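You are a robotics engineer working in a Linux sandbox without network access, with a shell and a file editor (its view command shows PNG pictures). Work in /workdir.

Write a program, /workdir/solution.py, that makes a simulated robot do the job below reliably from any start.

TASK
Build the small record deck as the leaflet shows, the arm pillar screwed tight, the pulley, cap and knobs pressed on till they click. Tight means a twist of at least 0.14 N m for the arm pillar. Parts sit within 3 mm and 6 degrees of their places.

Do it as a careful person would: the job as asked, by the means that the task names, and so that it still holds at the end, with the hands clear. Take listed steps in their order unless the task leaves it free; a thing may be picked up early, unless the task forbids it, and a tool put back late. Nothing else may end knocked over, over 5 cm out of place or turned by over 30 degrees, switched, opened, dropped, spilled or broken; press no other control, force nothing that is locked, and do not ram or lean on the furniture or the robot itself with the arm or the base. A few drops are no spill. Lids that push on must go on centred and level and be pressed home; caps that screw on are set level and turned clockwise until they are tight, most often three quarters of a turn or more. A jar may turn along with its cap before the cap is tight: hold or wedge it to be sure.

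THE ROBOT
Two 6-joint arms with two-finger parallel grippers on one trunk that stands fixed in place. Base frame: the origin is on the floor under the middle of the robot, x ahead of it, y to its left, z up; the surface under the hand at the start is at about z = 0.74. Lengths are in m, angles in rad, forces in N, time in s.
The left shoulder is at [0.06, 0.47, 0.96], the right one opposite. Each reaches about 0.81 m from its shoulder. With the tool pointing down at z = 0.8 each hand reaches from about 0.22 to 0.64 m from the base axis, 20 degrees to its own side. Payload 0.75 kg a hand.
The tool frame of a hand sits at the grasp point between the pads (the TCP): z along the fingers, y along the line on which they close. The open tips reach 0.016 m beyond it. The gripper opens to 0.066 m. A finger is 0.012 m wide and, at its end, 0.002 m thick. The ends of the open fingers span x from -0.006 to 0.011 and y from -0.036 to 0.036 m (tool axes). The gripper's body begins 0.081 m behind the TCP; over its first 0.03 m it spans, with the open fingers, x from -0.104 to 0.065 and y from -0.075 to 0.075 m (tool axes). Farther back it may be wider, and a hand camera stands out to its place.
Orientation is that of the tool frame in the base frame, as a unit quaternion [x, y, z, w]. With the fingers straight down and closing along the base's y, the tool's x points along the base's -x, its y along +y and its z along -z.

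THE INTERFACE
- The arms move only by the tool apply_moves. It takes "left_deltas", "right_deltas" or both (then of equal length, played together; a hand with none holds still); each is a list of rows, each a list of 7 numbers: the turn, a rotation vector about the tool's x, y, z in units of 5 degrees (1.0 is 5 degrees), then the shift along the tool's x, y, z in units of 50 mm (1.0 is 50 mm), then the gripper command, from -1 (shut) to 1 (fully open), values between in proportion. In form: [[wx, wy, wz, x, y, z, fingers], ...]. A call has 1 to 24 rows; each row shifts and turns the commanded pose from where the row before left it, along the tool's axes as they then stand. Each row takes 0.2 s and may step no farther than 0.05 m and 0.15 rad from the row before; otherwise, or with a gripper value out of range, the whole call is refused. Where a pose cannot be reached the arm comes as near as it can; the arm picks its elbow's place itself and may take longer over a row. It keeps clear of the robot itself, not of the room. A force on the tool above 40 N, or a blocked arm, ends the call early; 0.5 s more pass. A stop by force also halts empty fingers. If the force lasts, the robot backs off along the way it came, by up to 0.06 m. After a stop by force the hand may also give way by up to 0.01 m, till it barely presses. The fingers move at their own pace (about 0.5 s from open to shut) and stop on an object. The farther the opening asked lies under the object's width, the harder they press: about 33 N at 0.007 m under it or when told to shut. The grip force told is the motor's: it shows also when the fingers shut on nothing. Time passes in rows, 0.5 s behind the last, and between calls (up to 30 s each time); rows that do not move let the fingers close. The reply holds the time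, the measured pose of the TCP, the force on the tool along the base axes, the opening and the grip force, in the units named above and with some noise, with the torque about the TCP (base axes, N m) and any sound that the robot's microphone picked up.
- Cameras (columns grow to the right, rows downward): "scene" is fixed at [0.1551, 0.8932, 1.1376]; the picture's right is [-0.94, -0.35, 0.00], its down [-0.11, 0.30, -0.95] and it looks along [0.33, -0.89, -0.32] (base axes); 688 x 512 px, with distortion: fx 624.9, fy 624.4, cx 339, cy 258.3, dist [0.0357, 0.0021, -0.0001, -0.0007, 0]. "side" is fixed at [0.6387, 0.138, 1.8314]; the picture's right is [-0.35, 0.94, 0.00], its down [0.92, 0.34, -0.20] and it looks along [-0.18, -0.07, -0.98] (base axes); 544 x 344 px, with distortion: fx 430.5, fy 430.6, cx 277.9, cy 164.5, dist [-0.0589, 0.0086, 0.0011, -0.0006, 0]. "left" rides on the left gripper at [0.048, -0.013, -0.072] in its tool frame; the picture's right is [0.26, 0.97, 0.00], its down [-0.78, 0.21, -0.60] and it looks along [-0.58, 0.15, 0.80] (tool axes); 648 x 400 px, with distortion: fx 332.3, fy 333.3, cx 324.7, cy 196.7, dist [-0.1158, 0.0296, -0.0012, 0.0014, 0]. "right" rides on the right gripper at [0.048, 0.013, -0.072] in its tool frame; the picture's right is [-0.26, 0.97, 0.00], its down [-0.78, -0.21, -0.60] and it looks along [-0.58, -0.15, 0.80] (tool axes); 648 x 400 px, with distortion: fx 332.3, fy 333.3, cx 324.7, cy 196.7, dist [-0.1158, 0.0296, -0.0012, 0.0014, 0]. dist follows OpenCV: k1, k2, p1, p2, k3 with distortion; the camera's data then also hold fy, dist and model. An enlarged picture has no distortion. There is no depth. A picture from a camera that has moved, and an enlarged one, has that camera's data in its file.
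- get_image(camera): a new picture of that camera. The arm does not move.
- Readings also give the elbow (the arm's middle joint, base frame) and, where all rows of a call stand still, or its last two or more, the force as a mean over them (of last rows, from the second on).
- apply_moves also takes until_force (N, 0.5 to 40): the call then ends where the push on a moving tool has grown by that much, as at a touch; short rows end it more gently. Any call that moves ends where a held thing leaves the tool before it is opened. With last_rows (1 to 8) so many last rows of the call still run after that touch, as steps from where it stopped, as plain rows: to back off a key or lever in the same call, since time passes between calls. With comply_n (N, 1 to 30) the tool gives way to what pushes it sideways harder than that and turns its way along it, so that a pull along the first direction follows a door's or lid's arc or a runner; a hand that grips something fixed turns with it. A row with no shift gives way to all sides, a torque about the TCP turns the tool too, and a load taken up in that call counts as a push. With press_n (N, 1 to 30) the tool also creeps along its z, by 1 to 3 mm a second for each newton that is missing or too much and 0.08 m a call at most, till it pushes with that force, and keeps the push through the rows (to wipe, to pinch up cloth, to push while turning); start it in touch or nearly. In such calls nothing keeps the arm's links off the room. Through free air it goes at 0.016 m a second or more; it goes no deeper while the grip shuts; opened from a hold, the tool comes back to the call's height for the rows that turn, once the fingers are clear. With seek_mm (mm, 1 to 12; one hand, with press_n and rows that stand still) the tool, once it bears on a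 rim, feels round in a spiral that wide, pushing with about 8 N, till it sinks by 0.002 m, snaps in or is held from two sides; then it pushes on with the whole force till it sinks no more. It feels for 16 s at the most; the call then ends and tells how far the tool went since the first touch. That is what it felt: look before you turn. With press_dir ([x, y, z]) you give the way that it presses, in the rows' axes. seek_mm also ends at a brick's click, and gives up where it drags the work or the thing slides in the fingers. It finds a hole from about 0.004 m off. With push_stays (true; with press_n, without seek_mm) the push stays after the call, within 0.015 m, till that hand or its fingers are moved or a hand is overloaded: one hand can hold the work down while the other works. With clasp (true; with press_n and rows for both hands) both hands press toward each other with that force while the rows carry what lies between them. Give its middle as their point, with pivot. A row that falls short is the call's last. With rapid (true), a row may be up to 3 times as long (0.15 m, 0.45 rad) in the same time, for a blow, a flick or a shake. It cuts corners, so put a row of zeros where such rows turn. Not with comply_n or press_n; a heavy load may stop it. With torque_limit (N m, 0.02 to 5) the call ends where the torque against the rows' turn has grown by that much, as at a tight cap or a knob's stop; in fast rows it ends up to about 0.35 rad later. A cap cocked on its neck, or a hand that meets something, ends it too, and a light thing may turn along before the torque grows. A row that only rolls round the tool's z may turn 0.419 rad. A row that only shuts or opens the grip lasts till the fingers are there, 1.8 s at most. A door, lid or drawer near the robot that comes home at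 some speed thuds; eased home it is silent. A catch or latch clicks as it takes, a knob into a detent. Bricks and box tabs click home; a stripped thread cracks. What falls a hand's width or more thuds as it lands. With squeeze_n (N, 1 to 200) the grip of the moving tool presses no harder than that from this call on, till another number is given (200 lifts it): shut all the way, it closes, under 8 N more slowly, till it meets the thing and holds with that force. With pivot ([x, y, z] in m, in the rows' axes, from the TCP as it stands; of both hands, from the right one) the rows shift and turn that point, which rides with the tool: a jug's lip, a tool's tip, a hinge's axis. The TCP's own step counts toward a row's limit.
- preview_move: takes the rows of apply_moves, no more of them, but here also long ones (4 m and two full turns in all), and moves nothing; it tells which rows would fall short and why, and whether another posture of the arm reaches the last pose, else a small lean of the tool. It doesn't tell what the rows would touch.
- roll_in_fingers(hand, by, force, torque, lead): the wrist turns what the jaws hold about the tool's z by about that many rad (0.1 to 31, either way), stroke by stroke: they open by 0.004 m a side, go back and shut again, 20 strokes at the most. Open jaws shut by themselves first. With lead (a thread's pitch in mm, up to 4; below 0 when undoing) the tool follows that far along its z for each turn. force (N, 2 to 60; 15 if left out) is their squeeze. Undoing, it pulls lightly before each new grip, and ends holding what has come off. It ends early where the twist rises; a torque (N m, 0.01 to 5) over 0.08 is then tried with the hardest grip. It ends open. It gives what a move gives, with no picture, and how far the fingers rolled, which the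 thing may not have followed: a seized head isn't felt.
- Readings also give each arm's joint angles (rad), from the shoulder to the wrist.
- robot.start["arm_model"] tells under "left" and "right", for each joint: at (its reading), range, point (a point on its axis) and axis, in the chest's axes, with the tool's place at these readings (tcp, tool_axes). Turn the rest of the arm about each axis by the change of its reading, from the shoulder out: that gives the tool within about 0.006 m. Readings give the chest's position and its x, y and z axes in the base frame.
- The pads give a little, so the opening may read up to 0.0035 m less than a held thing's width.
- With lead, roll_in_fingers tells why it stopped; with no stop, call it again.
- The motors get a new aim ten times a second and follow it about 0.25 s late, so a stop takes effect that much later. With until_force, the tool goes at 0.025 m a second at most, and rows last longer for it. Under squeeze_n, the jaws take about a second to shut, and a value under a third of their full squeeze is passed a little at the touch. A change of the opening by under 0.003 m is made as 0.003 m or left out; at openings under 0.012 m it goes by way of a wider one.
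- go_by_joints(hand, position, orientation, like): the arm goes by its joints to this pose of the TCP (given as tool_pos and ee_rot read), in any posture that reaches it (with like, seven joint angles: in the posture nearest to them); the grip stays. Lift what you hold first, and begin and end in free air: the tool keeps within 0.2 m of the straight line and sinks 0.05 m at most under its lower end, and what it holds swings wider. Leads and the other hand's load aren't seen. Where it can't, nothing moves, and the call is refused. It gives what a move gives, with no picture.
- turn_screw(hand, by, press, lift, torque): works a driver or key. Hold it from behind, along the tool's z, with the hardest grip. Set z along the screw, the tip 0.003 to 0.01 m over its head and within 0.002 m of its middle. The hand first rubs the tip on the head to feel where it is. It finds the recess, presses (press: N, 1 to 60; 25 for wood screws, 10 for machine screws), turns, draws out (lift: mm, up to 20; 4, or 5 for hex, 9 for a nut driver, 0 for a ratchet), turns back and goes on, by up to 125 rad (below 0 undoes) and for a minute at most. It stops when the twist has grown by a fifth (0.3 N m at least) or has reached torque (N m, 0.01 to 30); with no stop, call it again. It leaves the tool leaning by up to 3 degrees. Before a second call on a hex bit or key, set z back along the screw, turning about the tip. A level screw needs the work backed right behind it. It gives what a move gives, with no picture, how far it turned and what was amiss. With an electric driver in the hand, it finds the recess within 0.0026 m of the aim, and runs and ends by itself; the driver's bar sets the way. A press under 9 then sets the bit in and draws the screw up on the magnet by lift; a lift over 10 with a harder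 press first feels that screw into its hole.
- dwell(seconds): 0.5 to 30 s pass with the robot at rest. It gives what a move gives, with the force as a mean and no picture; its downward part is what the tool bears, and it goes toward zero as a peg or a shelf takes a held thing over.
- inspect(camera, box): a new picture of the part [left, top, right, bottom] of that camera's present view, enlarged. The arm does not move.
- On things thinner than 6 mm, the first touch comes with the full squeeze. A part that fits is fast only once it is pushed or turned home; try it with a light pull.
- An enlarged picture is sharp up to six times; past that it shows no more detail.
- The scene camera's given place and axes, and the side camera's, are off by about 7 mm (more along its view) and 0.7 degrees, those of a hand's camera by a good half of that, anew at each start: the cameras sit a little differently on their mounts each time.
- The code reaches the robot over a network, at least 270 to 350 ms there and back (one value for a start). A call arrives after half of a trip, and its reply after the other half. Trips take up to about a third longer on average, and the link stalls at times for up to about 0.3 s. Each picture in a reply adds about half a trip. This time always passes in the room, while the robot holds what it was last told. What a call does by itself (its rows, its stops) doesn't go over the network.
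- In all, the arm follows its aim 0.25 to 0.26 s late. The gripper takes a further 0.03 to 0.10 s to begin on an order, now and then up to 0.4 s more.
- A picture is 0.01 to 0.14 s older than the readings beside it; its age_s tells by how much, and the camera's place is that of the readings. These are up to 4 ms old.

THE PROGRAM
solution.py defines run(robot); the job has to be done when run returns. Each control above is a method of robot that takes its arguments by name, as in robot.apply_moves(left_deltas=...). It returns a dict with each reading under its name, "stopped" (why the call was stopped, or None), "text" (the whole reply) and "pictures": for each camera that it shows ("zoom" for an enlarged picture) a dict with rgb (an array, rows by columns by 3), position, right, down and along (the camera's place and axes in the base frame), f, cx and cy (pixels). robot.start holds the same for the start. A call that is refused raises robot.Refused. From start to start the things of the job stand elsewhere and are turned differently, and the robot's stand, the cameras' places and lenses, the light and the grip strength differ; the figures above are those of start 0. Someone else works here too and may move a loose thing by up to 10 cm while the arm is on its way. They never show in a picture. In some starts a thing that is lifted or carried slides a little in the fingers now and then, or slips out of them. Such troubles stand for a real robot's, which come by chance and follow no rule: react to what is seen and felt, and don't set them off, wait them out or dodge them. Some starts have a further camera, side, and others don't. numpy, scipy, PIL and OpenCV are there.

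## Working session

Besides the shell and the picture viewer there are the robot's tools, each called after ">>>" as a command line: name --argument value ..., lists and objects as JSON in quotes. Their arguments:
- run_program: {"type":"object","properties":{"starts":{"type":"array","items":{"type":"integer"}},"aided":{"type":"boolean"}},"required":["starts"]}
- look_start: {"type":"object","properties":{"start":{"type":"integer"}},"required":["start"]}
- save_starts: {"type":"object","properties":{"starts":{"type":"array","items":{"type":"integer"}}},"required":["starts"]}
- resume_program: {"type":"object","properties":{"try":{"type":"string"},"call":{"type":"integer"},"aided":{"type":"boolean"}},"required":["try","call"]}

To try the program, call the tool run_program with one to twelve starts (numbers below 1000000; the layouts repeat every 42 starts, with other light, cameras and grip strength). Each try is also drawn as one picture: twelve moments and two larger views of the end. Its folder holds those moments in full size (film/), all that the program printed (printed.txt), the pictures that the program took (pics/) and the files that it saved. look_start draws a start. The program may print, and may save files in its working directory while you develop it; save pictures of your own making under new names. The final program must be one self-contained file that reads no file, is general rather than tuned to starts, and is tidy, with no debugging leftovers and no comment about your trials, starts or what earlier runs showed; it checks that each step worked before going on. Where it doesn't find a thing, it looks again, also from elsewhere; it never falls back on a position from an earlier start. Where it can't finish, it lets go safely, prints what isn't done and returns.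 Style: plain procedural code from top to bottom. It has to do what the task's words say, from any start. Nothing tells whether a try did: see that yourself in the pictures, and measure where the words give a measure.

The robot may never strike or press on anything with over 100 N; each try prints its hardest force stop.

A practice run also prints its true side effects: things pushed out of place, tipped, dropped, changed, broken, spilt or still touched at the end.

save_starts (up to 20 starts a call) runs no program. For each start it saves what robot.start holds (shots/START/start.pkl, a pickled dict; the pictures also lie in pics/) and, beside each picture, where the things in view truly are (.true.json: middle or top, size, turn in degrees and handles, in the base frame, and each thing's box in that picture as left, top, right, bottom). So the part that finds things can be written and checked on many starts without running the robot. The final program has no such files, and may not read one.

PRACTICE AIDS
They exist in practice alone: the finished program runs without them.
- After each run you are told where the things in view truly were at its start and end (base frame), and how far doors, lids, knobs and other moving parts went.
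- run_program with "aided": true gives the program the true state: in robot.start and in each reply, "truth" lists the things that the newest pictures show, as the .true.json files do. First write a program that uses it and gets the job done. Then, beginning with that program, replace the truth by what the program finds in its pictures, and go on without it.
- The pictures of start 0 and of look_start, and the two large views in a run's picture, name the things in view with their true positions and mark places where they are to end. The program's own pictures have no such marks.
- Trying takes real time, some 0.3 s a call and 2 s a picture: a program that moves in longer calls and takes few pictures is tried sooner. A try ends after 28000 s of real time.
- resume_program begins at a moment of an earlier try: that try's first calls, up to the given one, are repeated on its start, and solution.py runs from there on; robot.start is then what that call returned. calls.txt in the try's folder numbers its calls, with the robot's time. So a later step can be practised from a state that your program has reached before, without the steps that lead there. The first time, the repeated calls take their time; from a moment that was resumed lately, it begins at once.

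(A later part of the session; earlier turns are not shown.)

```bash
cd /workdir && cp -r src src_029b && ./mk exp/run_a.py && cat exp/run_a.py
```

```text
2616 solution.py
whole_job=run
def run(robot): dev_run(robot,whole_job)
```

>>> run_program --starts '[25,26,27,28,29,30,31]' --aided true

```text
start 25: the program ran to its end; ended at 2354 s after 1221 calls; force stops 0; side effects: none; picture: runs/031_start25/film.png
truly, at the start (base frame, m): deck plinth middle [0.548, 0.015, 0.776], turned 67.0 degrees; idler wheel middle [0.456, 0.278, 0.756], turned -26.0 degrees; platter spindle middle [0.388, 0.335, 0.785], turned -49.0 degrees; deck platter middle [0.587, 0.295, 0.767], turned -96.0 degrees; record weight middle [0.644, -0.242, 0.758], turned -90.0 degrees; arm rest middle [0.442, -0.318, 0.776], turned -95.0 degrees; tone arm middle [0.537, -0.186, 0.77], turned -95.0 degrees; counterweight middle [0.576, -0.232, 0.762], turned 169.0 degrees; headshell middle [0.576, -0.325, 0.76], turned -11.0 degrees; motor pulley middle [0.449, 0.221, 0.757], turned 179.0 degrees; arm pillar middle [0.491, -0.291, 0.763], turned -103.0 degrees; pivot cap middle [0.375, -0.289, 0.757], turned 29.0 degrees; deck knob middle [0.507, -0.337, 0.758], turned -69.0 degrees; deck knob middle [0.382, -0.213, 0.758], turned 140.0 degrees; record deck parts board middle [0.515, 0.011, 0.756], turned -95.0 degrees
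truly, at the end (base frame, m): deck plinth middle [0.509, 0.025, 0.776], turned 83.0 degrees; idler wheel middle [0.453, -0.034, 0.795], turned 3.0 degrees; platter spindle middle [0.498, 0.001, 0.799], turned -108.0 degrees; deck platter middle [0.499, 0.001, 0.807], turned -73.0 degrees; record weight middle [0.499, 0.001, 0.832], turned -67.0 degrees; arm rest middle [0.543, 0.126, 0.798], turned 83.0 degrees; tone arm middle [0.505, 0.131, 0.818], turned 84.0 degrees; counterweight middle [0.443, 0.138, 0.818], turned 84.0 degrees; headshell middle [0.582, 0.123, 0.814], turned 84.0 degrees; motor pulley middle [0.478, -0.047, 0.795], turned -138.0 degrees; arm pillar middle [0.468, 0.136, 0.811], turned 169.0 degrees; pivot cap middle [0.468, 0.136, 0.833], turned 160.0 degrees; deck knob middle [0.596, 0.07, 0.796], turned -147.0 degrees; deck knob middle [0.569, -0.101, 0.796], turned -109.0 degrees
headshell: it did not go on
The record deck is built.

start 26: the program ran to its end; ended at 1753 s after 905 calls; force stops 0; side effects: none; picture: runs/031_start26/film.png
truly, at the start (base frame, m): deck plinth middle [0.548, -0.043, 0.776], turned -162.0 degrees; idler wheel middle [0.369, 0.345, 0.746], turned -110.0 degrees; platter spindle middle [0.459, 0.375, 0.754], turned 0.0 degrees; deck platter middle [0.626, 0.232, 0.767], turned 90.0 degrees; record weight middle [0.378, -0.401, 0.758], turned 127.0 degrees; arm rest middle [0.48, -0.425, 0.776], turned -90.0 degrees; tone arm middle [0.563, -0.285, 0.77], turned -90.0 degrees; counterweight middle [0.58, -0.358, 0.762], turned 79.0 degrees; headshell middle [0.578, -0.406, 0.76], turned -2.0 degrees; motor pulley middle [0.357, -0.15, 0.747], turned 13.0 degrees; arm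 pillar middle [0.508, -0.389, 0.763], turned 30.0 degrees; pivot cap middle [0.473, -0.33, 0.757], turned -69.0 degrees; deck knob middle [0.377, -0.214, 0.758], turned 130.0 degrees; deck knob middle [0.437, -0.377, 0.758], turned 106.0 degrees; record deck parts board middle [0.525, -0.09, 0.756], turned -90.0 degrees
truly, at the end (base frame, m): deck plinth middle [0.546, -0.045, 0.776], turned -162.0 degrees; platter spindle middle [0.572, -0.045, 0.799], turned 141.0 degrees; deck platter middle [0.572, -0.045, 0.807], turned 48.0 degrees; record weight middle [0.572, -0.045, 0.832], turned 93.0 degrees; arm rest middle [0.44, -0.057, 0.798], turned 17.0 degrees; tone arm middle [0.452, -0.093, 0.818], turned -163.0 degrees; counterweight middle [0.469, -0.153, 0.818], turned -163.0 degrees; headshell middle [0.429, -0.019, 0.814], turned -161.0 degrees; arm pillar middle [0.462, -0.129, 0.811], turned -112.0 degrees; pivot cap middle [0.462, -0.129, 0.833], turned -51.0 degrees; deck knob middle [0.635, 0.062, 0.796], turned 87.0 degrees; deck knob middle [0.468, 0.015, 0.796], turned -164.0 degrees
The record deck is built.

start 27: the program ran to its end; ended at 2333 s after 1105 calls; force stops 0; side effects: none; picture: runs/031_start27/film.png
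truly, at the start (base frame, m): deck plinth middle [0.492, -0.076, 0.776], turned 104.0 degrees; idler wheel middle [0.359, 0.336, 0.746], turned 101.0 degrees; platter spindle middle [0.363, 0.187, 0.785], turned 44.0 degrees; deck platter middle [0.521, 0.227, 0.767], turned -2.0 degrees; record weight middle [0.56, -0.354, 0.758], turned 16.0 degrees; arm rest middle [0.43, -0.425, 0.776], turned -90.0 degrees; tone arm middle [0.513, -0.285, 0.77], turned -90.0 degrees; counterweight middle [0.39, -0.315, 0.762], turned -78.0 degrees; headshell middle [0.402, -0.366, 0.76], turned 66.0 degrees; motor pulley middle [0.329, -0.129, 0.757], turned -46.0 degrees; arm pillar middle [0.627, -0.368, 0.763], turned 168.0 degrees; pivot cap middle [0.32, -0.325, 0.757], turned -48.0 degrees; deck knob middle [0.3, -0.078, 0.751], turned 79.0 degrees; deck knob middle [0.316, -0.395, 0.758], turned 64.0 degrees; record deck parts board middle [0.475, -0.09, 0.756], turned -90.0 degrees
truly, at the end (base frame, m): deck plinth middle [0.492, -0.075, 0.776], turned 103.0 degrees; idler wheel middle [0.46, -0.151, 0.795], turned 165.0 degrees; platter spindle middle [0.49, -0.101, 0.799], turned 74.0 degrees; deck platter middle [0.49, -0.101, 0.807], turned 41.0 degrees; record weight middle [0.491, -0.101, 0.832], turned 50.0 degrees; arm rest middle [0.487, 0.031, 0.798], turned 103.0 degrees; tone arm middle [0.45, 0.022, 0.818], turned 103.0 degrees; counterweight middle [0.39, 0.009, 0.818], turned -77.0 degrees; headshell middle [0.527, 0.039, 0.814], turned 102.0 degrees; arm pillar middle [0.414, 0.014, 0.811], turned 173.0 degrees; pivot cap middle [0.414, 0.014, 0.833], turned -125.0 degrees; deck knob middle [0.592, -0.172, 0.796], turned -102.0 degrees; deck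 knob middle [0.557, -0.002, 0.796], turned 9.0 degrees
The record deck is built.

start 28: the program ran to its end; ended at 3039 s after 1618 calls; force stops 0; side effects: none; picture: runs/031_start28/film.png
truly, at the start (base frame, m): deck plinth middle [0.509, 0.093, 0.776], turned 171.0 degrees; idler wheel middle [0.366, 0.319, 0.756], turned -91.0 degrees; platter spindle middle [0.329, 0.388, 0.785], turned -93.0 degrees; deck platter middle [0.517, 0.368, 0.767], turned 29.0 degrees; record weight middle [0.342, -0.27, 0.758], turned -6.0 degrees; arm rest middle [0.418, -0.278, 0.776], turned -91.0 degrees; tone arm middle [0.504, -0.14, 0.77], turned -91.0 degrees; counterweight middle [0.604, -0.275, 0.762], turned 60.0 degrees; headshell middle [0.504, -0.18, 0.76], turned 68.0 degrees; motor pulley middle [0.331, 0.184, 0.757], turned -60.0 degrees; arm pillar middle [0.352, -0.194, 0.763], turned -2.0 degrees; pivot cap middle [0.569, -0.181, 0.757], turned 119.0 degrees; deck knob middle [0.391, -0.128, 0.758], turned 53.0 degrees; deck knob middle [0.403, -0.194, 0.758], turned -98.0 degrees; record deck parts board middle [0.47, 0.056, 0.756], turned -91.0 degrees
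truly, at the end (base frame, m): deck plinth middle [0.502, 0.083, 0.776], turned 176.0 degrees; idler wheel middle [0.565, 0.03, 0.795], turned 44.0 degrees; platter spindle middle [0.527, 0.073, 0.799], turned -38.0 degrees; deck platter middle [0.527, 0.073, 0.807], turned 6.0 degrees; record weight middle [0.527, 0.073, 0.832], turned 61.0 degrees; arm rest middle [0.399, 0.111, 0.798], turned -4.0 degrees; tone arm middle [0.396, 0.073, 0.818], turned 176.0 degrees; counterweight middle [0.392, 0.011, 0.818], turned 176.0 degrees; headshell middle [0.402, 0.151, 0.814], turned 175.0 degrees; arm pillar middle [0.394, 0.036, 0.811], turned 170.0 degrees; pivot cap middle [0.394, 0.036, 0.835], turned -145.0 degrees; deck knob middle [0.452, 0.167, 0.796], turned 32.0 degrees; deck knob middle [0.625, 0.149, 0.796], turned -92.0 degrees
motor pulley: the fingers have missed it
arm rest: it did not go on
arm rest: it did not go on
headshell: the plinth is not where it was
headshell: it did not sit right
The record deck is built.

start 29: the program ran to its end; ended at 1577 s after 870 calls; force stops 0; side effects: none; picture: runs/031_start29/film.png
truly, at the start (base frame, m): deck plinth middle [0.465, 0.01, 0.776], turned -90.0 degrees; idler wheel middle [0.431, 0.428, 0.746], turned -65.0 degrees; platter spindle middle [0.356, 0.25, 0.785], turned -56.0 degrees; deck platter middle [0.515, 0.275, 0.767], turned -90.0 degrees; record weight middle [0.57, -0.325, 0.758], turned -90.0 degrees; arm rest middle [0.43, -0.325, 0.776], turned -90.0 degrees; tone arm middle [0.513, -0.185, 0.77], turned -90.0 degrees; counterweight middle [0.325, -0.32, 0.762], turned 9.0 degrees; headshell middle [0.399, -0.274, 0.76], turned 40.0 degrees; motor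 pulley middle [0.321, 0.049, 0.757], turned -1.0 degrees; arm pillar middle [0.501, -0.295, 0.763], turned -88.0 degrees; pivot cap middle [0.316, -0.271, 0.757], turned -71.0 degrees; deck knob middle [0.303, -0.05, 0.752], turned -50.0 degrees; deck knob middle [0.625, -0.32, 0.758], turned 68.0 degrees; record deck parts board middle [0.475, 0.01, 0.756], turned -90.0 degrees
truly, at the end (base frame, m): deck plinth middle [0.463, 0.009, 0.776], turned -91.0 degrees; idler wheel middle [0.513, 0.074, 0.795], turned -165.0 degrees; deck platter middle [0.472, 0.034, 0.807], turned -119.0 degrees; record weight middle [0.472, 0.033, 0.832], turned -19.0 degrees; arm rest middle [0.442, -0.096, 0.798], turned -90.0 degrees; tone arm middle [0.48, -0.096, 0.818], turned -91.0 degrees; counterweight middle [0.542, -0.097, 0.818], turned 89.0 degrees; headshell middle [0.402, -0.095, 0.814], turned -90.0 degrees; motor pulley middle [0.486, 0.084, 0.795], turned -97.0 degrees; arm pillar middle [0.517, -0.097, 0.811], turned -115.0 degrees; pivot cap middle [0.517, -0.097, 0.833], turned -141.0 degrees; deck knob middle [0.39, 0.127, 0.796], turned -97.0 degrees; deck knob middle [0.383, -0.046, 0.796], turned 128.0 degrees
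The record deck is built.

start 30: the program ran to its end; ended at 1823 s after 923 calls; force stops 0; side effects: none; picture: runs/031_start30/film.png
truly, at the start (base frame, m): deck plinth middle [0.439, -0.08, 0.776], turned 86.0 degrees; idler wheel middle [0.277, 0.342, 0.746], turned 175.0 degrees; platter spindle middle [0.341, 0.134, 0.785], turned 101.0 degrees; deck platter middle [0.454, 0.269, 0.767], turned 81.0 degrees; record weight middle [0.323, -0.3, 0.758], turned -173.0 degrees; arm rest middle [0.38, -0.425, 0.776], turned -90.0 degrees; tone arm middle [0.463, -0.285, 0.77], turned -90.0 degrees; counterweight middle [0.304, -0.423, 0.762], turned 122.0 degrees; headshell middle [0.578, -0.372, 0.76], turned 117.0 degrees; motor pulley middle [0.551, 0.102, 0.757], turned 80.0 degrees; arm pillar middle [0.451, -0.421, 0.763], turned -19.0 degrees; pivot cap middle [0.476, -0.332, 0.757], turned -119.0 degrees; deck knob middle [0.233, -0.063, 0.748], turned -48.0 degrees; deck knob middle [0.339, -0.379, 0.758], turned 69.0 degrees; record deck parts board middle [0.425, -0.09, 0.756], turned -90.0 degrees
truly, at the end (base frame, m): deck plinth middle [0.439, -0.079, 0.776], turned 86.0 degrees; idler wheel middle [0.386, -0.141, 0.795], turned -131.0 degrees; platter spindle middle [0.429, -0.103, 0.799], turned 164.0 degrees; deck platter middle [0.429, -0.103, 0.807], turned 5.0 degrees; record weight middle [0.429, -0.103, 0.832], turned -158.0 degrees; arm rest middle [0.467, 0.025, 0.798], turned -94.0 degrees; tone arm middle [0.429, 0.028, 0.818], turned 86.0 degrees; counterweight middle [0.367, 0.032, 0.818], turned 86.0 degrees; headshell middle [0.507, 0.023, 0.814], turned 87.0 degrees; motor pulley middle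 [0.411, -0.152, 0.795], turned 31.0 degrees; arm pillar middle [0.392, 0.03, 0.811], turned -154.0 degrees; pivot cap middle [0.392, 0.03, 0.833], turned -84.0 degrees; deck knob middle [0.523, -0.029, 0.796], turned -165.0 degrees; deck knob middle [0.505, -0.201, 0.796], turned 84.0 degrees
arm pillar: the plinth is not where it was
The record deck is built.

start 31: the program ran to its end; ended at 1784 s after 923 calls; force stops 0; side effects: none; picture: runs/031_start31/film.png
truly, at the start (base frame, m): deck plinth middle [0.499, -0.104, 0.776], turned -179.0 degrees; idler wheel middle [0.321, 0.153, 0.756], turned 74.0 degrees; platter spindle middle [0.357, 0.326, 0.775], turned -59.0 degrees; deck platter middle [0.525, 0.138, 0.767], turned 60.0 degrees; record weight middle [0.569, -0.429, 0.758], turned -88.0 degrees; arm rest middle [0.43, -0.434, 0.776], turned -88.0 degrees; tone arm middle [0.508, -0.291, 0.77], turned -88.0 degrees; counterweight middle [0.629, -0.358, 0.762], turned -107.0 degrees; headshell middle [0.392, -0.375, 0.76], turned 74.0 degrees; motor pulley middle [0.316, -0.028, 0.757], turned 179.0 degrees; arm pillar middle [0.444, -0.371, 0.763], turned -17.0 degrees; pivot cap middle [0.37, -0.315, 0.757], turned -48.0 degrees; deck knob middle [0.614, -0.255, 0.758], turned 30.0 degrees; deck knob middle [0.366, -0.433, 0.758], turned -115.0 degrees; record deck parts board middle [0.463, -0.097, 0.756], turned -88.0 degrees
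truly, at the end (base frame, m): deck plinth middle [0.496, -0.102, 0.776], turned -179.0 degrees; idler wheel middle [0.563, -0.15, 0.795], turned 64.0 degrees; platter spindle middle [0.522, -0.11, 0.799], turned 62.0 degrees; deck platter middle [0.522, -0.11, 0.807], turned 2.0 degrees; record weight middle [0.522, -0.11, 0.832], turned -46.0 degrees; arm rest middle [0.391, -0.084, 0.798], turned 1.0 degrees; tone arm middle [0.392, -0.122, 0.818], turned -179.0 degrees; counterweight middle [0.393, -0.184, 0.818], turned 1.0 degrees; headshell middle [0.391, -0.044, 0.814], turned -180.0 degrees; arm pillar middle [0.393, -0.159, 0.811], turned -102.0 degrees; pivot cap middle [0.393, -0.159, 0.833], turned -38.0 degrees; deck knob middle [0.439, -0.023, 0.796], turned 62.0 degrees; deck knob middle [0.612, -0.025, 0.796], turned 6.0 degrees
spindle: a pose is out of the arm's reach
spindle: a pose is out of the arm's reach
spindle: it did not go on
The record deck is built.
```

```bash
cd /workdir && ls runs/031_start28 | head -30 && cat src/y_dev.py && cat final.py
```

```text
calls.pkl
calls.txt
ck_0pulley.pkl
ck_10knob.pkl
ck_11knob.pkl
ck_12weight.pkl
ck_1idler.pkl
ck_2spindle.pkl
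ck_3platter.pkl
ck_4rest.pkl
ck_5pillar.pkl
ck_6arm.pkl
ck_7cap.pkl
ck_8headshell.pkl
ck_9counterweight.pkl
dev.pkl
film
film.png
log.txt
n
pics
printed.txt
solution.py


# ================================================================ development hooks
import pickle, time, traceback, os
np.set_printoptions(precision=2,suppress=True,linewidth=220)
U6=np.r_[[1000]*3,[57.3]*3]
DEV=SimpleNamespace(views=[],calls=[],n=0,k=0,last_truth=None,log=None,t0=time.time())
class Spy:
    def __init__(s,r): s.r=r; s.start=r.start; s.Refused=r.Refused
    def __getattr__(s,name):
        def call(**k):
            DEV.n+=1; r=getattr(s.r,name)(**k)
            DEV.calls.append((name,k,{a:b for a,b in r.items() if a!='pictures'}))
            if r.get('truth'): DEV.last_truth=r['truth']
            extra=[l for l in r.get('text','').split('\n') if l and not l.startswith(('left','right','t:','chest'))]
            if name not in('get_image','inspect') and (r.get('stopped') or any(w in r['text'] for w in('heard','reach'))): log('  !',name,r.get('stopped'),' | '.join(extra)[:300])
            return r
        return call
def log(*a):
    if DEV.log is None: DEV.log=open('log.txt','w')
    print('%4d %4.0f'%(DEV.n,time.time()-DEV.t0),*a,file=DEV.log,flush=True)
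def dev_draw(view,items,scale=1):
    img=np.ascontiguousarray(view.rgb[:,:,::-1])
    for k,(shape,T) in enumerate(items):
        e,px,n,d=visible_edges(shape,T,view,7)
        for p in px: cv2.circle(img,(int(p[0]*16),int(p[1]*16)),14,[(0,255,0),(255,0,255),(0,255,255),(255,255,0)][k%4],-1,cv2.LINE_AA,4)
    return img
def dev_pack(v):
    d={k:x for k,x in vars(v).items() if k not in('levels','cache','arm','blockers','carried','rgb')}
    d['png']=cv2.imencode('.png',v.rgb)[1]; d['arm']=v.arm.name; d['gap']=v.arm.gap
    return d
def note(what,part,fit,views,more=None):
    if what=='checkpoint':
        take_reading(S.robot.dwell(seconds=0.5)); return checkpoint('%d%s'%([p is part for p in S.parts].index(True),part.name))
    if what=='found': DEV.views=views; dev_dump(board=S.board); DEV.views=views=[]
    DEV.k+=1; s=''
    if fit is not None:
        s='merit %.2f edge %.2f n %d'%(getattr(fit,'merit',0),fit.score,fit.count)
        if what=='measure' or what=='plinth': s+=' moved %s'%(twist_between(more,fit.pose)*U6); more=None
        else: s+=' at %s axis %s'%(carry(fit.pose,part.middle)*1000,fit.pose[:3,2])
    name=part.name if part else 'plinth'
    for i,v in enumerate(views):
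        os.makedirs('n',exist_ok=True)
        cv2.imwrite('n/%03d_%s_%s%d.jpg'%(DEV.k,what,name,i),dev_draw(v,[(SHAPES[name],fit.pose)] if fit else []))
    if views: pickle.dump(dict(views=[dict(dev_pack(v),blockers=v.blockers) for v in views],pose=fit and fit.pose,name=name,green=views[0].arm.__dict__.get('green')),open('n/%03d.pkl'%DEV.k,'wb'))
    log('#%d'%DEV.k,what,name,s,'' if more is None else more)
def dev_dump(**more):
    pickle.dump(dict(views=[dev_pack(v) for v in DEV.views],calls=DEV.calls,n0=DEV.n-len(DEV.calls),cal=S.calibration,doubt=S.doubt,
        mounts={a.name:(a.mount,a.given_mount) for a in S.arms},**more),open('dev.pkl','wb'))
def checkpoint(tag):
    robot=S.robot; S.robot=None; reading=S.reading; S.reading={k:v for k,v in reading.items() if k!='pictures'}
    for seen in S.sightings: seen.rgb=None
    pickle.dump((vars(S),DEV.n),open('ck_%s.pkl'%tag,'wb')); S.robot=robot; log('CHECKPOINT',tag,DEV.n)
def restore(robot,path):
    d,DEV.n=pickle.load(open(path,'rb')); vars(S).update(d); S.robot=robot
    old=S.parts; S.parts=list_parts()
    for a,b in zip(old,S.parts):
        for key in ('pose','mounted','fastened','done','last_seen','clicks'):
            if hasattr(a,key): setattr(b,key,getattr(a,key))
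        for arm in S.arms:
            if arm.held is a: arm.held=b
    if 'left_tool_pos' in robot.start: take_reading(robot.start)
def dev_run(robot,job):
    robot=Spy(robot)
    try: job(robot)
    except Exception: log(traceback.format_exc()); print('CRASH')
    pickle.dump((DEV.calls),open('calls.pkl','wb'))
def true_of(label):
    return [t for t in (DEV.last_truth or []) if label.split()[-1] in t['name']]
"""Builds the clean solution.py from the sources."""
import glob, re, ast, sys
src=''
for f in sorted(glob.glob('/workdir/src/[a-w]_*.py')):
    src+=('\n\n' if src else '')+open(f).read().strip('\n')+'\n'
tree=ast.parse(src); lines=src.split('\n'); drop=set()
def dev(node):
    if isinstance(node,ast.Expr) and isinstance(node.value,ast.Call) and getattr(node.value.func,'id','')=='note': return True
    if isinstance(node,ast.Assign) and isinstance(node.targets[0],ast.Attribute) and node.targets[0].attr=='fit': return True
    if isinstance(node,ast.If) and not node.orelse and all(dev(n) for n in node.body): return True
    return False
for node in ast.walk(tree):
    if isinstance(node,ast.stmt) and dev(node): drop|=set(range(node.lineno-1,node.end_lineno))
out='\n'.join(l for i,l in enumerate(lines) if i not in drop)
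ast.parse(out); assert 'note(' not in out and 'true_of' not in out
open(sys.argv[1] if len(sys.argv)>1 else '/workdir/solution.py','w').write(out)
names=[n.name for n in ast.parse(out).body if isinstance(n,(ast.FunctionDef,ast.ClassDef))]
names+=[m.id for n in ast.parse(out).body if isinstance(n,ast.Assign) for t in n.targets for m in ast.walk(t) if isinstance(m,ast.Name)]
print(out.count('\n'),'lines; unused:',[n for n in names if len(re.findall(r'\b%s\b'%n,out))<2 and n!='run'],'longest',max(map(len,out.split('\n'))))
```

View /workdir/runs/031_start28/film.png

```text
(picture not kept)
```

```bash
cd /workdir && cat lg; for s in 25 26 27 28 29 30 31; do echo "== $s"; grep -E "SETBACK|heard" runs/031_start$s/log.txt | cut -c1-170; done
```

```text
#!/bin/bash
# lg RUN FROM_TAG TO_TAG [extra-exclude-regex]
awk "/CHECKPOINT $2/{f=1} /CHECKPOINT $3/{if(f&&n++)exit} f{n++;print}" /workdir/runs/$1/log.txt | egrep -v "${4:-zzzz}" | sed -E 's/ +/ /g; s/np.float64//g; s/merit 0.00 //; s/plinth plinth/plinth/; s/^ ?([0-9]+) [0-9]+ /\1 /; s/\[ /[/g; s/ \]/]/g' | cut -c1-${W:-150}
== 25
 143  444   ! apply_moves None heard: snap
 742 1884   ! apply_moves None heard: snap
 930 2417 #659 SETBACK plinth  headshell: it did not go on
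1092 2916   ! apply_moves None heard: snap
1171 3098   ! apply_moves None heard: snap
== 26
 126  468   ! apply_moves None heard: snap
 598 1624   ! apply_moves None heard: snap
 773 2108   ! apply_moves None heard: snap
 843 2312   ! apply_moves None heard: snap
== 27
 125  401   ! apply_moves None heard: snap
 625 1510   ! apply_moves None heard: snap
 994 2602   ! apply_moves None heard: snap
1056 2744   ! apply_moves None heard: snap
== 28
 110  414 #14 SETBACK plinth  motor pulley: the fingers have missed it
 201  584   ! apply_moves None heard: snap
 557 1217 #402 SETBACK plinth  arm rest: it did not go on
 735 1583 #565 SETBACK plinth  arm rest: it did not go on
1085 2739   ! apply_moves None heard: snap
1210 3068   ! apply_moves None heard: pop
1217 3086 #906 SETBACK plinth  headshell: the plinth is not where it was
1265 3181 #939 SETBACK plinth  headshell: it did not sit right
1470 3708   ! apply_moves None heard: snap
1567 3929   ! apply_moves None heard: snap
== 29
 126  415   ! apply_moves None heard: snap
 631 1494   ! apply_moves None heard: snap
 756 1790   ! apply_moves None heard: snap
 808 1918   ! apply_moves None heard: snap
== 30
 162  497   ! apply_moves None heard: snap
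 363  871 #232 SETBACK plinth  arm pillar: the plinth is not where it was
 623 1519   ! apply_moves None heard: snap
 798 1964   ! apply_moves None heard: snap
 874 2191   ! apply_moves None heard: snap
== 31
 174  484   ! apply_moves None heard: snap
 330  804 #202 SETBACK plinth  spindle: a pose is out of the arm's reach
 331  805 #203 SETBACK plinth  spindle: a pose is out of the arm's reach
 331  805 #204 SETBACK plinth  spindle: it did not go on
 696 1826   ! apply_moves None heard: snap
 827 2186   ! apply_moves None heard: snap
 876 2298   ! apply_moves None heard: snap
```

```bash
cd /workdir && cat src/k_handling.py
```

```text
# ---------------------------------------------------------------- measuring a part from near

def box_round(part, pose, margin):
    return (carry(pose, part.shape.corners)[:, None] + margin * np.r_[np.eye(3), -np.eye(3)]).reshape(-1, 3)


def spread_of(part, pose, shift, turn):
    """The covariance of a twist of the part's pose, from the spreads of its core along and about the axes."""
    return np.linalg.inv(about(pose, part.core.centre, stiffness(shift, turn)))


def nearest_free_arm(place):
    return min(S.arms, key=lambda arm: norm(place - arm.shoulder) + (arm.held is not None))


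def cartridge_evidence(part, pose, view):
    """Red (above 0) or no red where only this way round of the headshell would show its cartridge, in square mm."""
    cartridge, eye = part.shape.solids[1:], carry(inv(pose), view.pose[:3, 3])
    points = skin(SimpleNamespace(solids=cartridge), 0.5 * MM)
    points = points[~hidden(part.shape.solids, points, eye) & shown(view, carry(pose, points)) & ~hidden(
        cartridge, carry(END_FOR_END, 1.5 * points - 0.5 * eye), carry(END_FOR_END, eye), -0.4 * MM)]
    if not len(points):
        return 0.0
    pixels, depth = project(view, carry(pose, points))
    cell = 0.7 * MM * view.f / depth.mean()
    tints = np.log((sample(view.levels[0], np.unique(np.round(pixels / cell), axis=0) * cell) + 6) / (view.arm.green + 6))
    return 0.5 * np.clip((tints[:, 0] - tints[:, 1] - 0.33) / 0.2, -1, 1).sum()


def settle_direction(part, arm, views):
    """The headshell's ends look alike but for the cartridge under one of them, so it is also seen from low down."""
    place, ground = carry(part.pose, part.middle), ground_map(bodies())
    side_on = wrap(2 * (heading(part.pose[:3, 0]) - heading(place - arm.shoulder))) / 2
    evidence = 0.0
    for turn in (side_on, side_on - 0.7 * np.sign(side_on), -side_on):
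        T = viewpoint(arm, ground, place, 0.15, turn, 0.95)
        views += [] if T is None else [look_from(arm, T, box_round(part, part.pose, 0.008))]
        while views:
            view = facing(views.pop(), bodies([part])[2:])
            pose = fit_near(part.shape, part.pose, view, spread_of(part, part.pose, 1.5 * MM, 0.02)).pose
            evidence += cartridge_evidence(part, pose, view) - cartridge_evidence(part, pose @ END_FOR_END, view)
            note('direction', part, None, [view], evidence)
        if abs(evidence) > 12:
            break
    part.pose = part.pose @ END_FOR_END if evidence < 0 else part.pose


def examine(part):
    """Looks at a loose part from near and from two sides and fits it afresh; returns the merit of that fit."""
    place, ground, views = carry(part.pose, part.middle), ground_map(bodies()), []
    arm = nearest_free_arm(place)
    for turn in (-0.7, 0.7):
        T = viewpoint(arm, ground, place, 0.14 + part.radius, turn + S.random.uniform(-0.25, 0.25), 0.55)
        views += [] if T is None else [look_from(arm, T, box_round(part, part.pose, 0.015))]
    fits = []
    for reach, lift in np.array([(10, 0), (14, 2.5), (14, -2.5), (24, 1)]) * MM:
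        if not any(fit.merit > CLEAR_MERIT for fit in fits):
            fits += filter(None, [search_part(part, views, [carry(part.pose, part.core.centre) - EZ * 0.012], reach, lift)])
    fit = max(fits, key=lambda fit: fit.merit, default=None)
    note('examine', part, fit, views)
    if fit is None or fit.merit < FAIR_MERIT:
        return 0.0
    part.pose = fit.pose
    if part.name == "headshell":
        settle_direction(part, arm, views)
    return fit.merit


def measure(part, expected, view, spread):
    """The part's fit in this view, near the expected pose."""
    fit = fit_near(part.shape, expected, view, spread)
    fit.merit = max(judge(part, fit.pose, [view]), 0.55 * fit.score)  # In the hand's shadow its colour can't be trusted.
    note('measure', part, fit, [view], expected)
    return fit


def measure_grasp(arm, view, known, span):
    """Fits the held part between the fingers, which keep it centred and square but let it slide and turn.
    One view tells little of depth and tilt, so the known grasp is given up only for a clearly better fit."""
    part, expected, turned = arm.held, view.tool @ known, np.kron(np.eye(2), view.tool[:3, :3])
    bare, fits = SimpleNamespace(**{**vars(view), "blockers": view.blockers[:1]}), []
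    for shift, turn in span * np.array([((1.2, 0.35, 2), (0.9, 1.8, 0.9)), ((5, 1, 6), (3.5, 14, 3.5))]):
        spread = turned @ np.diag(np.r_[shift * MM, turn * DEG] ** 2) @ turned.T
        if part.name == "arm":
            spread[3:, 3:] += np.outer(expected[:3, 2], expected[:3, 2]) * (shift[2] * 3.5 * DEG) ** 2
        spread = np.linalg.inv(about(expected, carry(inv(known), PAD_POINTS[1]), np.linalg.inv(spread)))
        fits.append(measure(part, expected, bare, spread))
    slipped = int(fits[1].score > fits[0].score + 0.1)
    if fits[slipped].merit < FAIR_MERIT:
        return False
    arm.grasp = inv(view.tool) @ fits[slipped].pose
    arm.sure_grasp = arm.grasp if slipped else arm.sure_grasp
    return True


def holding(arm):
    return abs(arm.gap + 1.5 * MM - arm.width) < 5 * MM


def check_grasp(arm):
    """Makes sure that the part is still in the hand, and finds how it sits there."""
    if not holding(arm):
        raise Setback("it is not between the fingers")
    if not measure_grasp(arm, shot(arm, box_round(arm.held, true_tool(arm) @ arm.grasp, 6 * MM)), arm.sure_grasp, 1):
        raise Setback("it is not seen between the fingers")


# ---------------------------------------------------------------- picking up and putting down

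def backed(T, distance):
    return shifted(T, -distance * T[:3, 2])


def reach_for(arm, tool, room):
    """Slides the open fingers round what lies at this pose, with this much room between them to spare."""
    must(glide(arm, backed(tool, 0.017)))
    close_in(arm, tool, PAD_POINTS[1], tool[:3, 2], 0.013, 0.2 * room)
    must(glide(arm, backed(tool, 0.002), stride=0.008))
    close_in(arm, tool, PAD_POINTS[1], tool[:3, 2], -0.3 * MM, 1.2 * MM, 2 * MM)


def grip(part, move):
    """Takes hold of the part as planned, after a last look from just before it."""
    arm, planned = move.arm, pose_of(part)
    arm.opening = min(FULL_GAP, move.width + move.room)
    go(arm, backed(move.tool, BACK_OFF))
    view = facing(shot(arm, box_round(part, planned, 8 * MM)), bodies([part])[2:])
    fit = measure(part, planned, view, spread_of(part, planned, np.array([2.5, 2.5, 1.2]) * MM, 0.03))
    if fit.merit < FAIR_MERIT:
        raise Setback("it is no longer where it was")
    reach_for(arm, fit.pose @ inv(planned) @ move.tool, move.room)
    middle = carry(inv(true_tool(arm)) @ fit.pose @ inv(move.part_in_hand), PAD_POINTS[1])
    set_fingers(arm, 0)
    arm.held, arm.width = part, move.width
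    arm.grasp = arm.sure_grasp = shifted(move.part_in_hand, (middle - PAD_POINTS[1]) * (1, 0, 1))
    note('closed', part, None, [], np.r_[arm.gap, middle - PAD_POINTS[1]] * 1000)
    if not holding(arm):
        raise Setback("the fingers have missed it")


def pick_up(part, move):
    """Lifts a loose part, or draws a mounted one off its seat."""
    arm, way_out = move.arm, -run_in(part) if part.mounted else EZ * 0.025
    grip(part, move)
    goal = shifted(true_tool(arm), way_out)
    for share in (0.6, 0):
        must(glide(arm, shifted(goal, -share * way_out), stride=0.006, free=False))
        if miss_of(arm, goal, np.zeros(3), unit(way_out))[1] > share * norm(way_out) + 7 * MM and force_on(arm) @ unit(way_out) < -14:
            let_go(arm)
            raise Setback("it does not come away")
    part.pose, part.mounted, part.fastened = None, False, False
    check_grasp(arm)


def let_go(arm):
    """Eases off, opens the fingers and draws them back."""
    lean(arm, np.zeros(3), np.zeros(3))
    set_fingers(arm, arm.width + FINGER_ROOM)
    arm.held = None
    withdraw(arm, -BACK_OFF * true_tool(arm)[:3, 2])


def put_down(arm, tool):
    part, pose = arm.held, tool @ arm.grasp
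    go(arm, shifted(tool, EZ * 0.025))
    check_grasp(arm)
    tool = pose @ inv(arm.grasp)
    must(glide(arm, shifted(tool, EZ * 0.003), stride=0.008))
    for _ in range(3):
        short = miss_of(arm, tool, np.zeros(3), -EZ)[1]
        if short < -1.5 * MM or force_on(arm)[2] > 5.5:
            break
        must(nudge(arm, np.zeros(3), -EZ * (short + 2 * MM), -EZ, free=False))
    part.pose = shifted(true_tool(arm) @ arm.grasp, -EZ * miss_of(arm, tool, np.zeros(3), -EZ)[1])
    note('down', part, None, [], np.r_[(true_tool(arm)[:3, 3] - tool[:3, 3]) * 1000, force_on(arm)])
    let_go(arm)


def put_aside(arm):
    """Lowers the held part onto a free spot by feel, however it sits in the fingers."""
    part, ground, now = arm.held, ground_map(bodies()), true_tool(arm)
    points = np.r_[carry(arm.grasp, part.skin), hand_points(arm.gap)[0]]
    options = []
    for spot in free_spots(part, ground):
        turns = [(0, rot(EZ * turn) @ now[:3, :3]) for turn in np.arange(0, 2 * np.pi, 15 * DEG)]
        turns += [(1.5, tool_turned(heading(spot - arm.shoulder), tilt)) for tilt in GRASP_TILTS[:9]]
        tools = np.array([frame(spot + EZ * (0.012 - (points @ R[2]).min()), R) for _, R in turns])
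        costs = tool_costs(arm, tools, arm.gap + FINGER_ROOM, ground, -EZ * 0.01) + [cost for cost, _ in turns]
        options.append((costs.min(), tools[costs.argmin()], spot))
    _, tool, spot = min(options, key=lambda option: option[0])
    go(arm, tool)
    for _ in range(12):
        if force_on(arm)[2] > 6 or carry(true_tool(arm), FINGER_SKIN)[:, 2].min() < spot[2] + 2 * MM:
            break
        must(nudge(arm, np.zeros(3), -EZ * 3.5 * MM, -EZ, free=False))
    part.last_seen = spot
    let_go(arm)


# ---------------------------------------------------------------- mounting

def mounted_things():
    return [(part.shape, pose_of(part)) for part in S.parts if part.mounted]


def find_plinth():
    """Sights the plinth from several sides: where it was, else wherever a hand's camera or the scene camera shows it."""
    before, arm = (S.calibration.copy(), S.doubt.copy()), nearest_free_arm(plinth_pose()[:3, 3])
    for camera, shift, turn in ((None, 0.002, 0.01), (arm.name, 0.005, 0.02), ("scene", 0.015, 0.04)):
        S.calibration, S.doubt = before[0].copy(), before[1].copy()
        if camera:
            coarse, old = plinth_seen_by(camera), S.calibration[PLINTH_STATE]
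            S.calibration[PLINTH_STATE] = *coarse[:2, 3], old[2], old[3] + wrap(heading(coarse[:3, 0]) - old[3])
        loosen_plinth(shift, turn)
        poses = [viewpoint(arm, ground_map(bodies()), plinth_pose()[:3, 3], 0.27, side, 0.5)
                 for side in np.array([-0.7, 0, 0.7]) + S.random.uniform(-0.25, 0.25)]
        if sum(sight_plinth(look_from(arm, T), mounted_things(), 0.5) for T in poses if T is not None) > 1:
            S.plinth_sure = True
            return
    S.calibration, S.doubt = before
    loosen_plinth(0, 0)
    raise Setback("the plinth cannot be found")


def find_board():
    """Fits the board afresh; if it has been shoved, what lies loose on it has gone along."""
    before = S.board
    fit_board(survey(carry(before, BOARD.corners[1::2])), before)
    note('board', None, None, [], twist_between(before, S.board) * U6)
    for part in S.parts:
        if part.pose is not None and not part.mounted:
            part.pose = S.board @ inv(before) @ part.pose


def measure_base(part, view):
    """Where the part's base stands as seen from the hand, in the frame in which the hand's pose is reckoned."""
    if len(visible_edges(SHAPES["plinth"], plinth_pose(), facing(view, mounted_things()), 4)[0]) > 70:
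        if not sight_plinth(view, mounted_things()) and not S.plinth_sure:
            raise Setback("the plinth is not where it was")
    pose = base_pose(part)
    if part.base:
        base = part_named(part.base)
        fit = measure(base, pose, facing(view, bodies([base])[2:]),
                      spread_of(base, pose, np.array([0.6, 0.6, 0.4]) * MM, np.array([0.4, 0.4, 1.8]) * DEG))
        if fit.merit < FAIR_MERIT and part.level:
            raise Setback("the %s is not where it was" % base.label)
        pose = fit.pose if fit.merit > FAIR_MERIT else pose
    return true_tool(view.arm, view.q) @ inv(view.tool) @ pose


def nearest_seat(part, base, pose):
    """Among the poses that count as seated on this base, the one turned most like the given pose."""
    seats = base @ part.seat @ part.symmetries
    seat = seats[(seats[:, :3, :3] * pose[:3, :3]).sum((1, 2)).argmax()]
    return seat @ frame(R=rot(EZ * rotvec(seat[:3, :3].T @ pose[:3, :3]) * part.round))


def line_up(arm, tool):
    """Brings the held part to just before its seat; returns the tool's pose at the seat, the way in and the point
    of the part that goes first, in the tool's frame."""
    part = arm.held
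    go(arm, shifted(tool, EZ * 0.01 - run_in(part)))
    check_grasp(arm)
    for last in (False, True):
        view = shot(arm)
        base = measure_base(part, view)
        if last and not measure_grasp(arm, view, arm.grasp, 0.6):
            check_grasp(arm)
        tool, way = nearest_seat(part, base, true_tool(arm) @ arm.grasp) @ inv(arm.grasp), base[:3, :3] @ part.way
        if not last or norm(twist_between(true_tool(arm), tool)[3:]) > 2 * DEG:
            must(glide(arm, shifted(tool, EZ * 0.002 * part.level - run_in(part)), stride=0.006))
    mouths = np.array([part.mouth, 2 * part.middle - part.mouth][:1 + part.two_faced])
    return tool, way, carry(arm.grasp, mouths[(carry(tool @ arm.grasp, mouths) @ way).argmax()])


def slide_in(arm, tool, way, mouth):
    """Slides the part toward its seat in short steps; returns how far short of it it has come to rest."""
    part, pull = arm.held, side_pull(arm, mouth, way)
    across, short = miss_of(arm, tool, mouth, way)
    for step in range(24):
        if step == 0 or (step < 8 and short > part.depth - 0.5 * MM and norm(across) > 1 * MM):
            close_in(arm, tool, mouth, way, part.depth + 1 * MM, 0.6 * MM, 2 * MM)
            across, short = miss_of(arm, tool, mouth, way)
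            aim = short
        before, entering, held_back = short, short > part.depth - 4 * MM, (short - aim - 0.5 * MM) * (short < part.depth + 0.5 * MM)
        aim = max(min(aim, short) - (2 if entering else 6) * MM, min(short, 0) - 3 * MM)
        share = 0.8 if short > part.depth - 1.5 * MM else 0.4
        must(nudge(arm, mouth, across * share + way * (short - aim) + pull * max(held_back, min(short, 0) - aim, 0), way,
                   free=aim > part.depth))
        across, short = miss_of(arm, tool, mouth, way)
        note('slide', arm.held, None, [], np.r_[np.r_[aim, short, across] * 1000, force_on(arm)])
        base_has_moved = part.level and -8 * MM < short < min(-1.5 * MM, before - 0.7 * MM)
        if short - aim > (3.5 if part.level and entering else 5) * MM or (aim < -2.9 * MM and not base_has_moved):
            break
    return short


def push_in(arm, tool, way, mouth):
    """Leans on a part that has entered for as long as it gives, and harder where it doesn't."""
    part, short = arm.held, miss_of(arm, tool, mouth, way)[1]
    forces = [7, 10, 12] if part.level else [7, 11, 12]
    while forces and short > (2.5 if part.fastening else 1.2) * MM:
        must(lean(arm, way * forces[0], mouth))
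        before, short = short, miss_of(arm, tool, mouth, way)[1]
        forces = forces[1:] if before - short < 0.8 * MM else forces
        note('lean', part, None, [], np.r_[short * 1000, force_on(arm)])


def is_on(arm, tool, way, mouth):
    """Whether the held part has gone on far enough to be let go."""
    part = arm.held
    enough = {"click": 4, "screw": 5.3, None: 9 if part.level else 14}[part.fastening] * MM
    return miss_of(arm, tool, mouth, way)[1] < max(4.5 * MM, part.depth - enough) or S.clicks > part.clicks


def back_out(arm, tool, way, mouth, gap):
    """Draws the held part back till its mouth is this far before the seat's."""
    lean(arm, np.zeros(3), mouth)
    withdraw(arm, -way * (max(arm.held.depth - miss_of(arm, tool, mouth, way)[1], 0) + gap))


def feel_in(arm, tool, way, mouth):
    """Tries the reckoned place and then those round it till the part goes on.
    It comes from the side toward which a touch makes it swerve least."""
    part, pull = arm.held, side_pull(arm, mouth, way)
    first = (EZ if part.level else unit(pull)) * (1.4 + 0.7 * arm.mishaps) * MM
    for offset in [0.4 * MM * pull / max(norm(pull), 0.6)] + [rot(way * angle * DEG) @ first for angle in (0, 180, 60, 240, 120, 300)]:
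        short = slide_in(arm, shifted(tool, offset), way, mouth)
        if short < part.depth - 4 * MM and part.fastening != "screw":
            push_in(arm, tool, way, mouth)
        if is_on(arm, tool, way, mouth):
            return
        note('retry', arm.held, None, [], np.r_[offset, short] * 1000)
        back_out(arm, tool, way, mouth, 3 * MM)


def install(arm, tool):
    """Puts the held part on its seat. Once it has entered, it is let go there rather than torn away."""
    part = arm.held
    tool, way, mouth = line_up(arm, tool)
    S.plinth_sure = False
    attempt(part.label, feel_in, arm, tool, way, mouth)
    loosen_plinth(*((1.5 * MM, 0.6 * DEG) if part.level else (0.5 * MM, 0.15 * DEG)))
    if not is_on(arm, tool, way, mouth):
        attempt(part.label, back_out, arm, tool, way, mouth, 8 * MM)
        if miss_of(arm, tool, mouth, way)[1] > part.depth - 3 * MM:
            raise Setback("it did not go on")
    part.pose = inv(plinth_pose()) @ nearest_seat(part, base_pose(part), true_tool(arm) @ arm.grasp)
    part.mounted = True
    let_go(arm)


def push_on(part, short):
    """Takes hold of a part that has stuck this far short of its seat and pushes it farther."""
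    move, way = plan_pick(part, to_seat=False), unit(run_in(part))
    if move is None:
        raise Setback("it cannot be reached")
    grip(part, move)
    S.plinth_sure = False
    loosen_plinth(2 * MM, 0.8 * DEG)
    push_in(move.arm, shifted(true_tool(move.arm), way * (short + 1 * MM)), way, carry(move.arm.grasp, part.middle))
    part.pose = inv(plinth_pose()) @ nearest_seat(part, base_pose(part), pose_of(part))
    let_go(move.arm)


def seat_error(part):
    """Looks at a mounted part: how far it is short of its seat, how far to the side of it, and how much turned."""
    arm, fits = nearest_free_arm(pose_of(part)[:3, 3]), []
    for span, side, slope in ((1, 0, 0.9), (3, 0.9, 0.75), (3, -0.9, 0.75)):
        T = viewpoint(arm, ground_map(bodies()), carry(pose_of(part), part.middle), 0.13 + part.radius,
                      side + S.random.uniform(-0.5, 0.5), slope)
        if T is None or (fits and fits[-1].merit > GOOD_MERIT):
            continue
        base = measure_base(part, look_from(arm, T))
        seat, way = nearest_seat(part, base, pose_of(part)), base[:3, :3] @ part.way
        view = facing(shot(arm, box_round(part, seat, 8 * MM)), bodies([part])[2:])
        spread = spread_of(part, seat, 0.6 * MM * span, np.array([1.5, 1.5, 3]) * DEG * span)
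        spread[:3, :3] += np.outer(way, way) * (4 * MM) ** 2
        fits.append(measure(part, seat, view, spread))
        fits[-1].on_base = inv(base) @ fits[-1].pose
    fit = max(fits, key=lambda fit: fit.merit, default=None)
    if fit is None or fit.merit < FAIR_MERIT:
        part.last_seen, part.pose, part.mounted = pose_of(part)[:3, 3], None, False
        raise Setback("it is not on its seat")
    part.pose = inv(plinth_pose()) @ base_pose(part) @ fit.on_base
    seat = nearest_seat(part, np.eye(4), fit.on_base)
    miss = carry(seat, part.core.centre) - carry(fit.on_base, part.core.centre)
    note('seated', part, None, [], fit.on_base[:3, 3] * 1000)
    return miss @ part.way, norm(np.cross(miss, part.way)), norm(twist_between(fit.on_base, seat)[3:])
```

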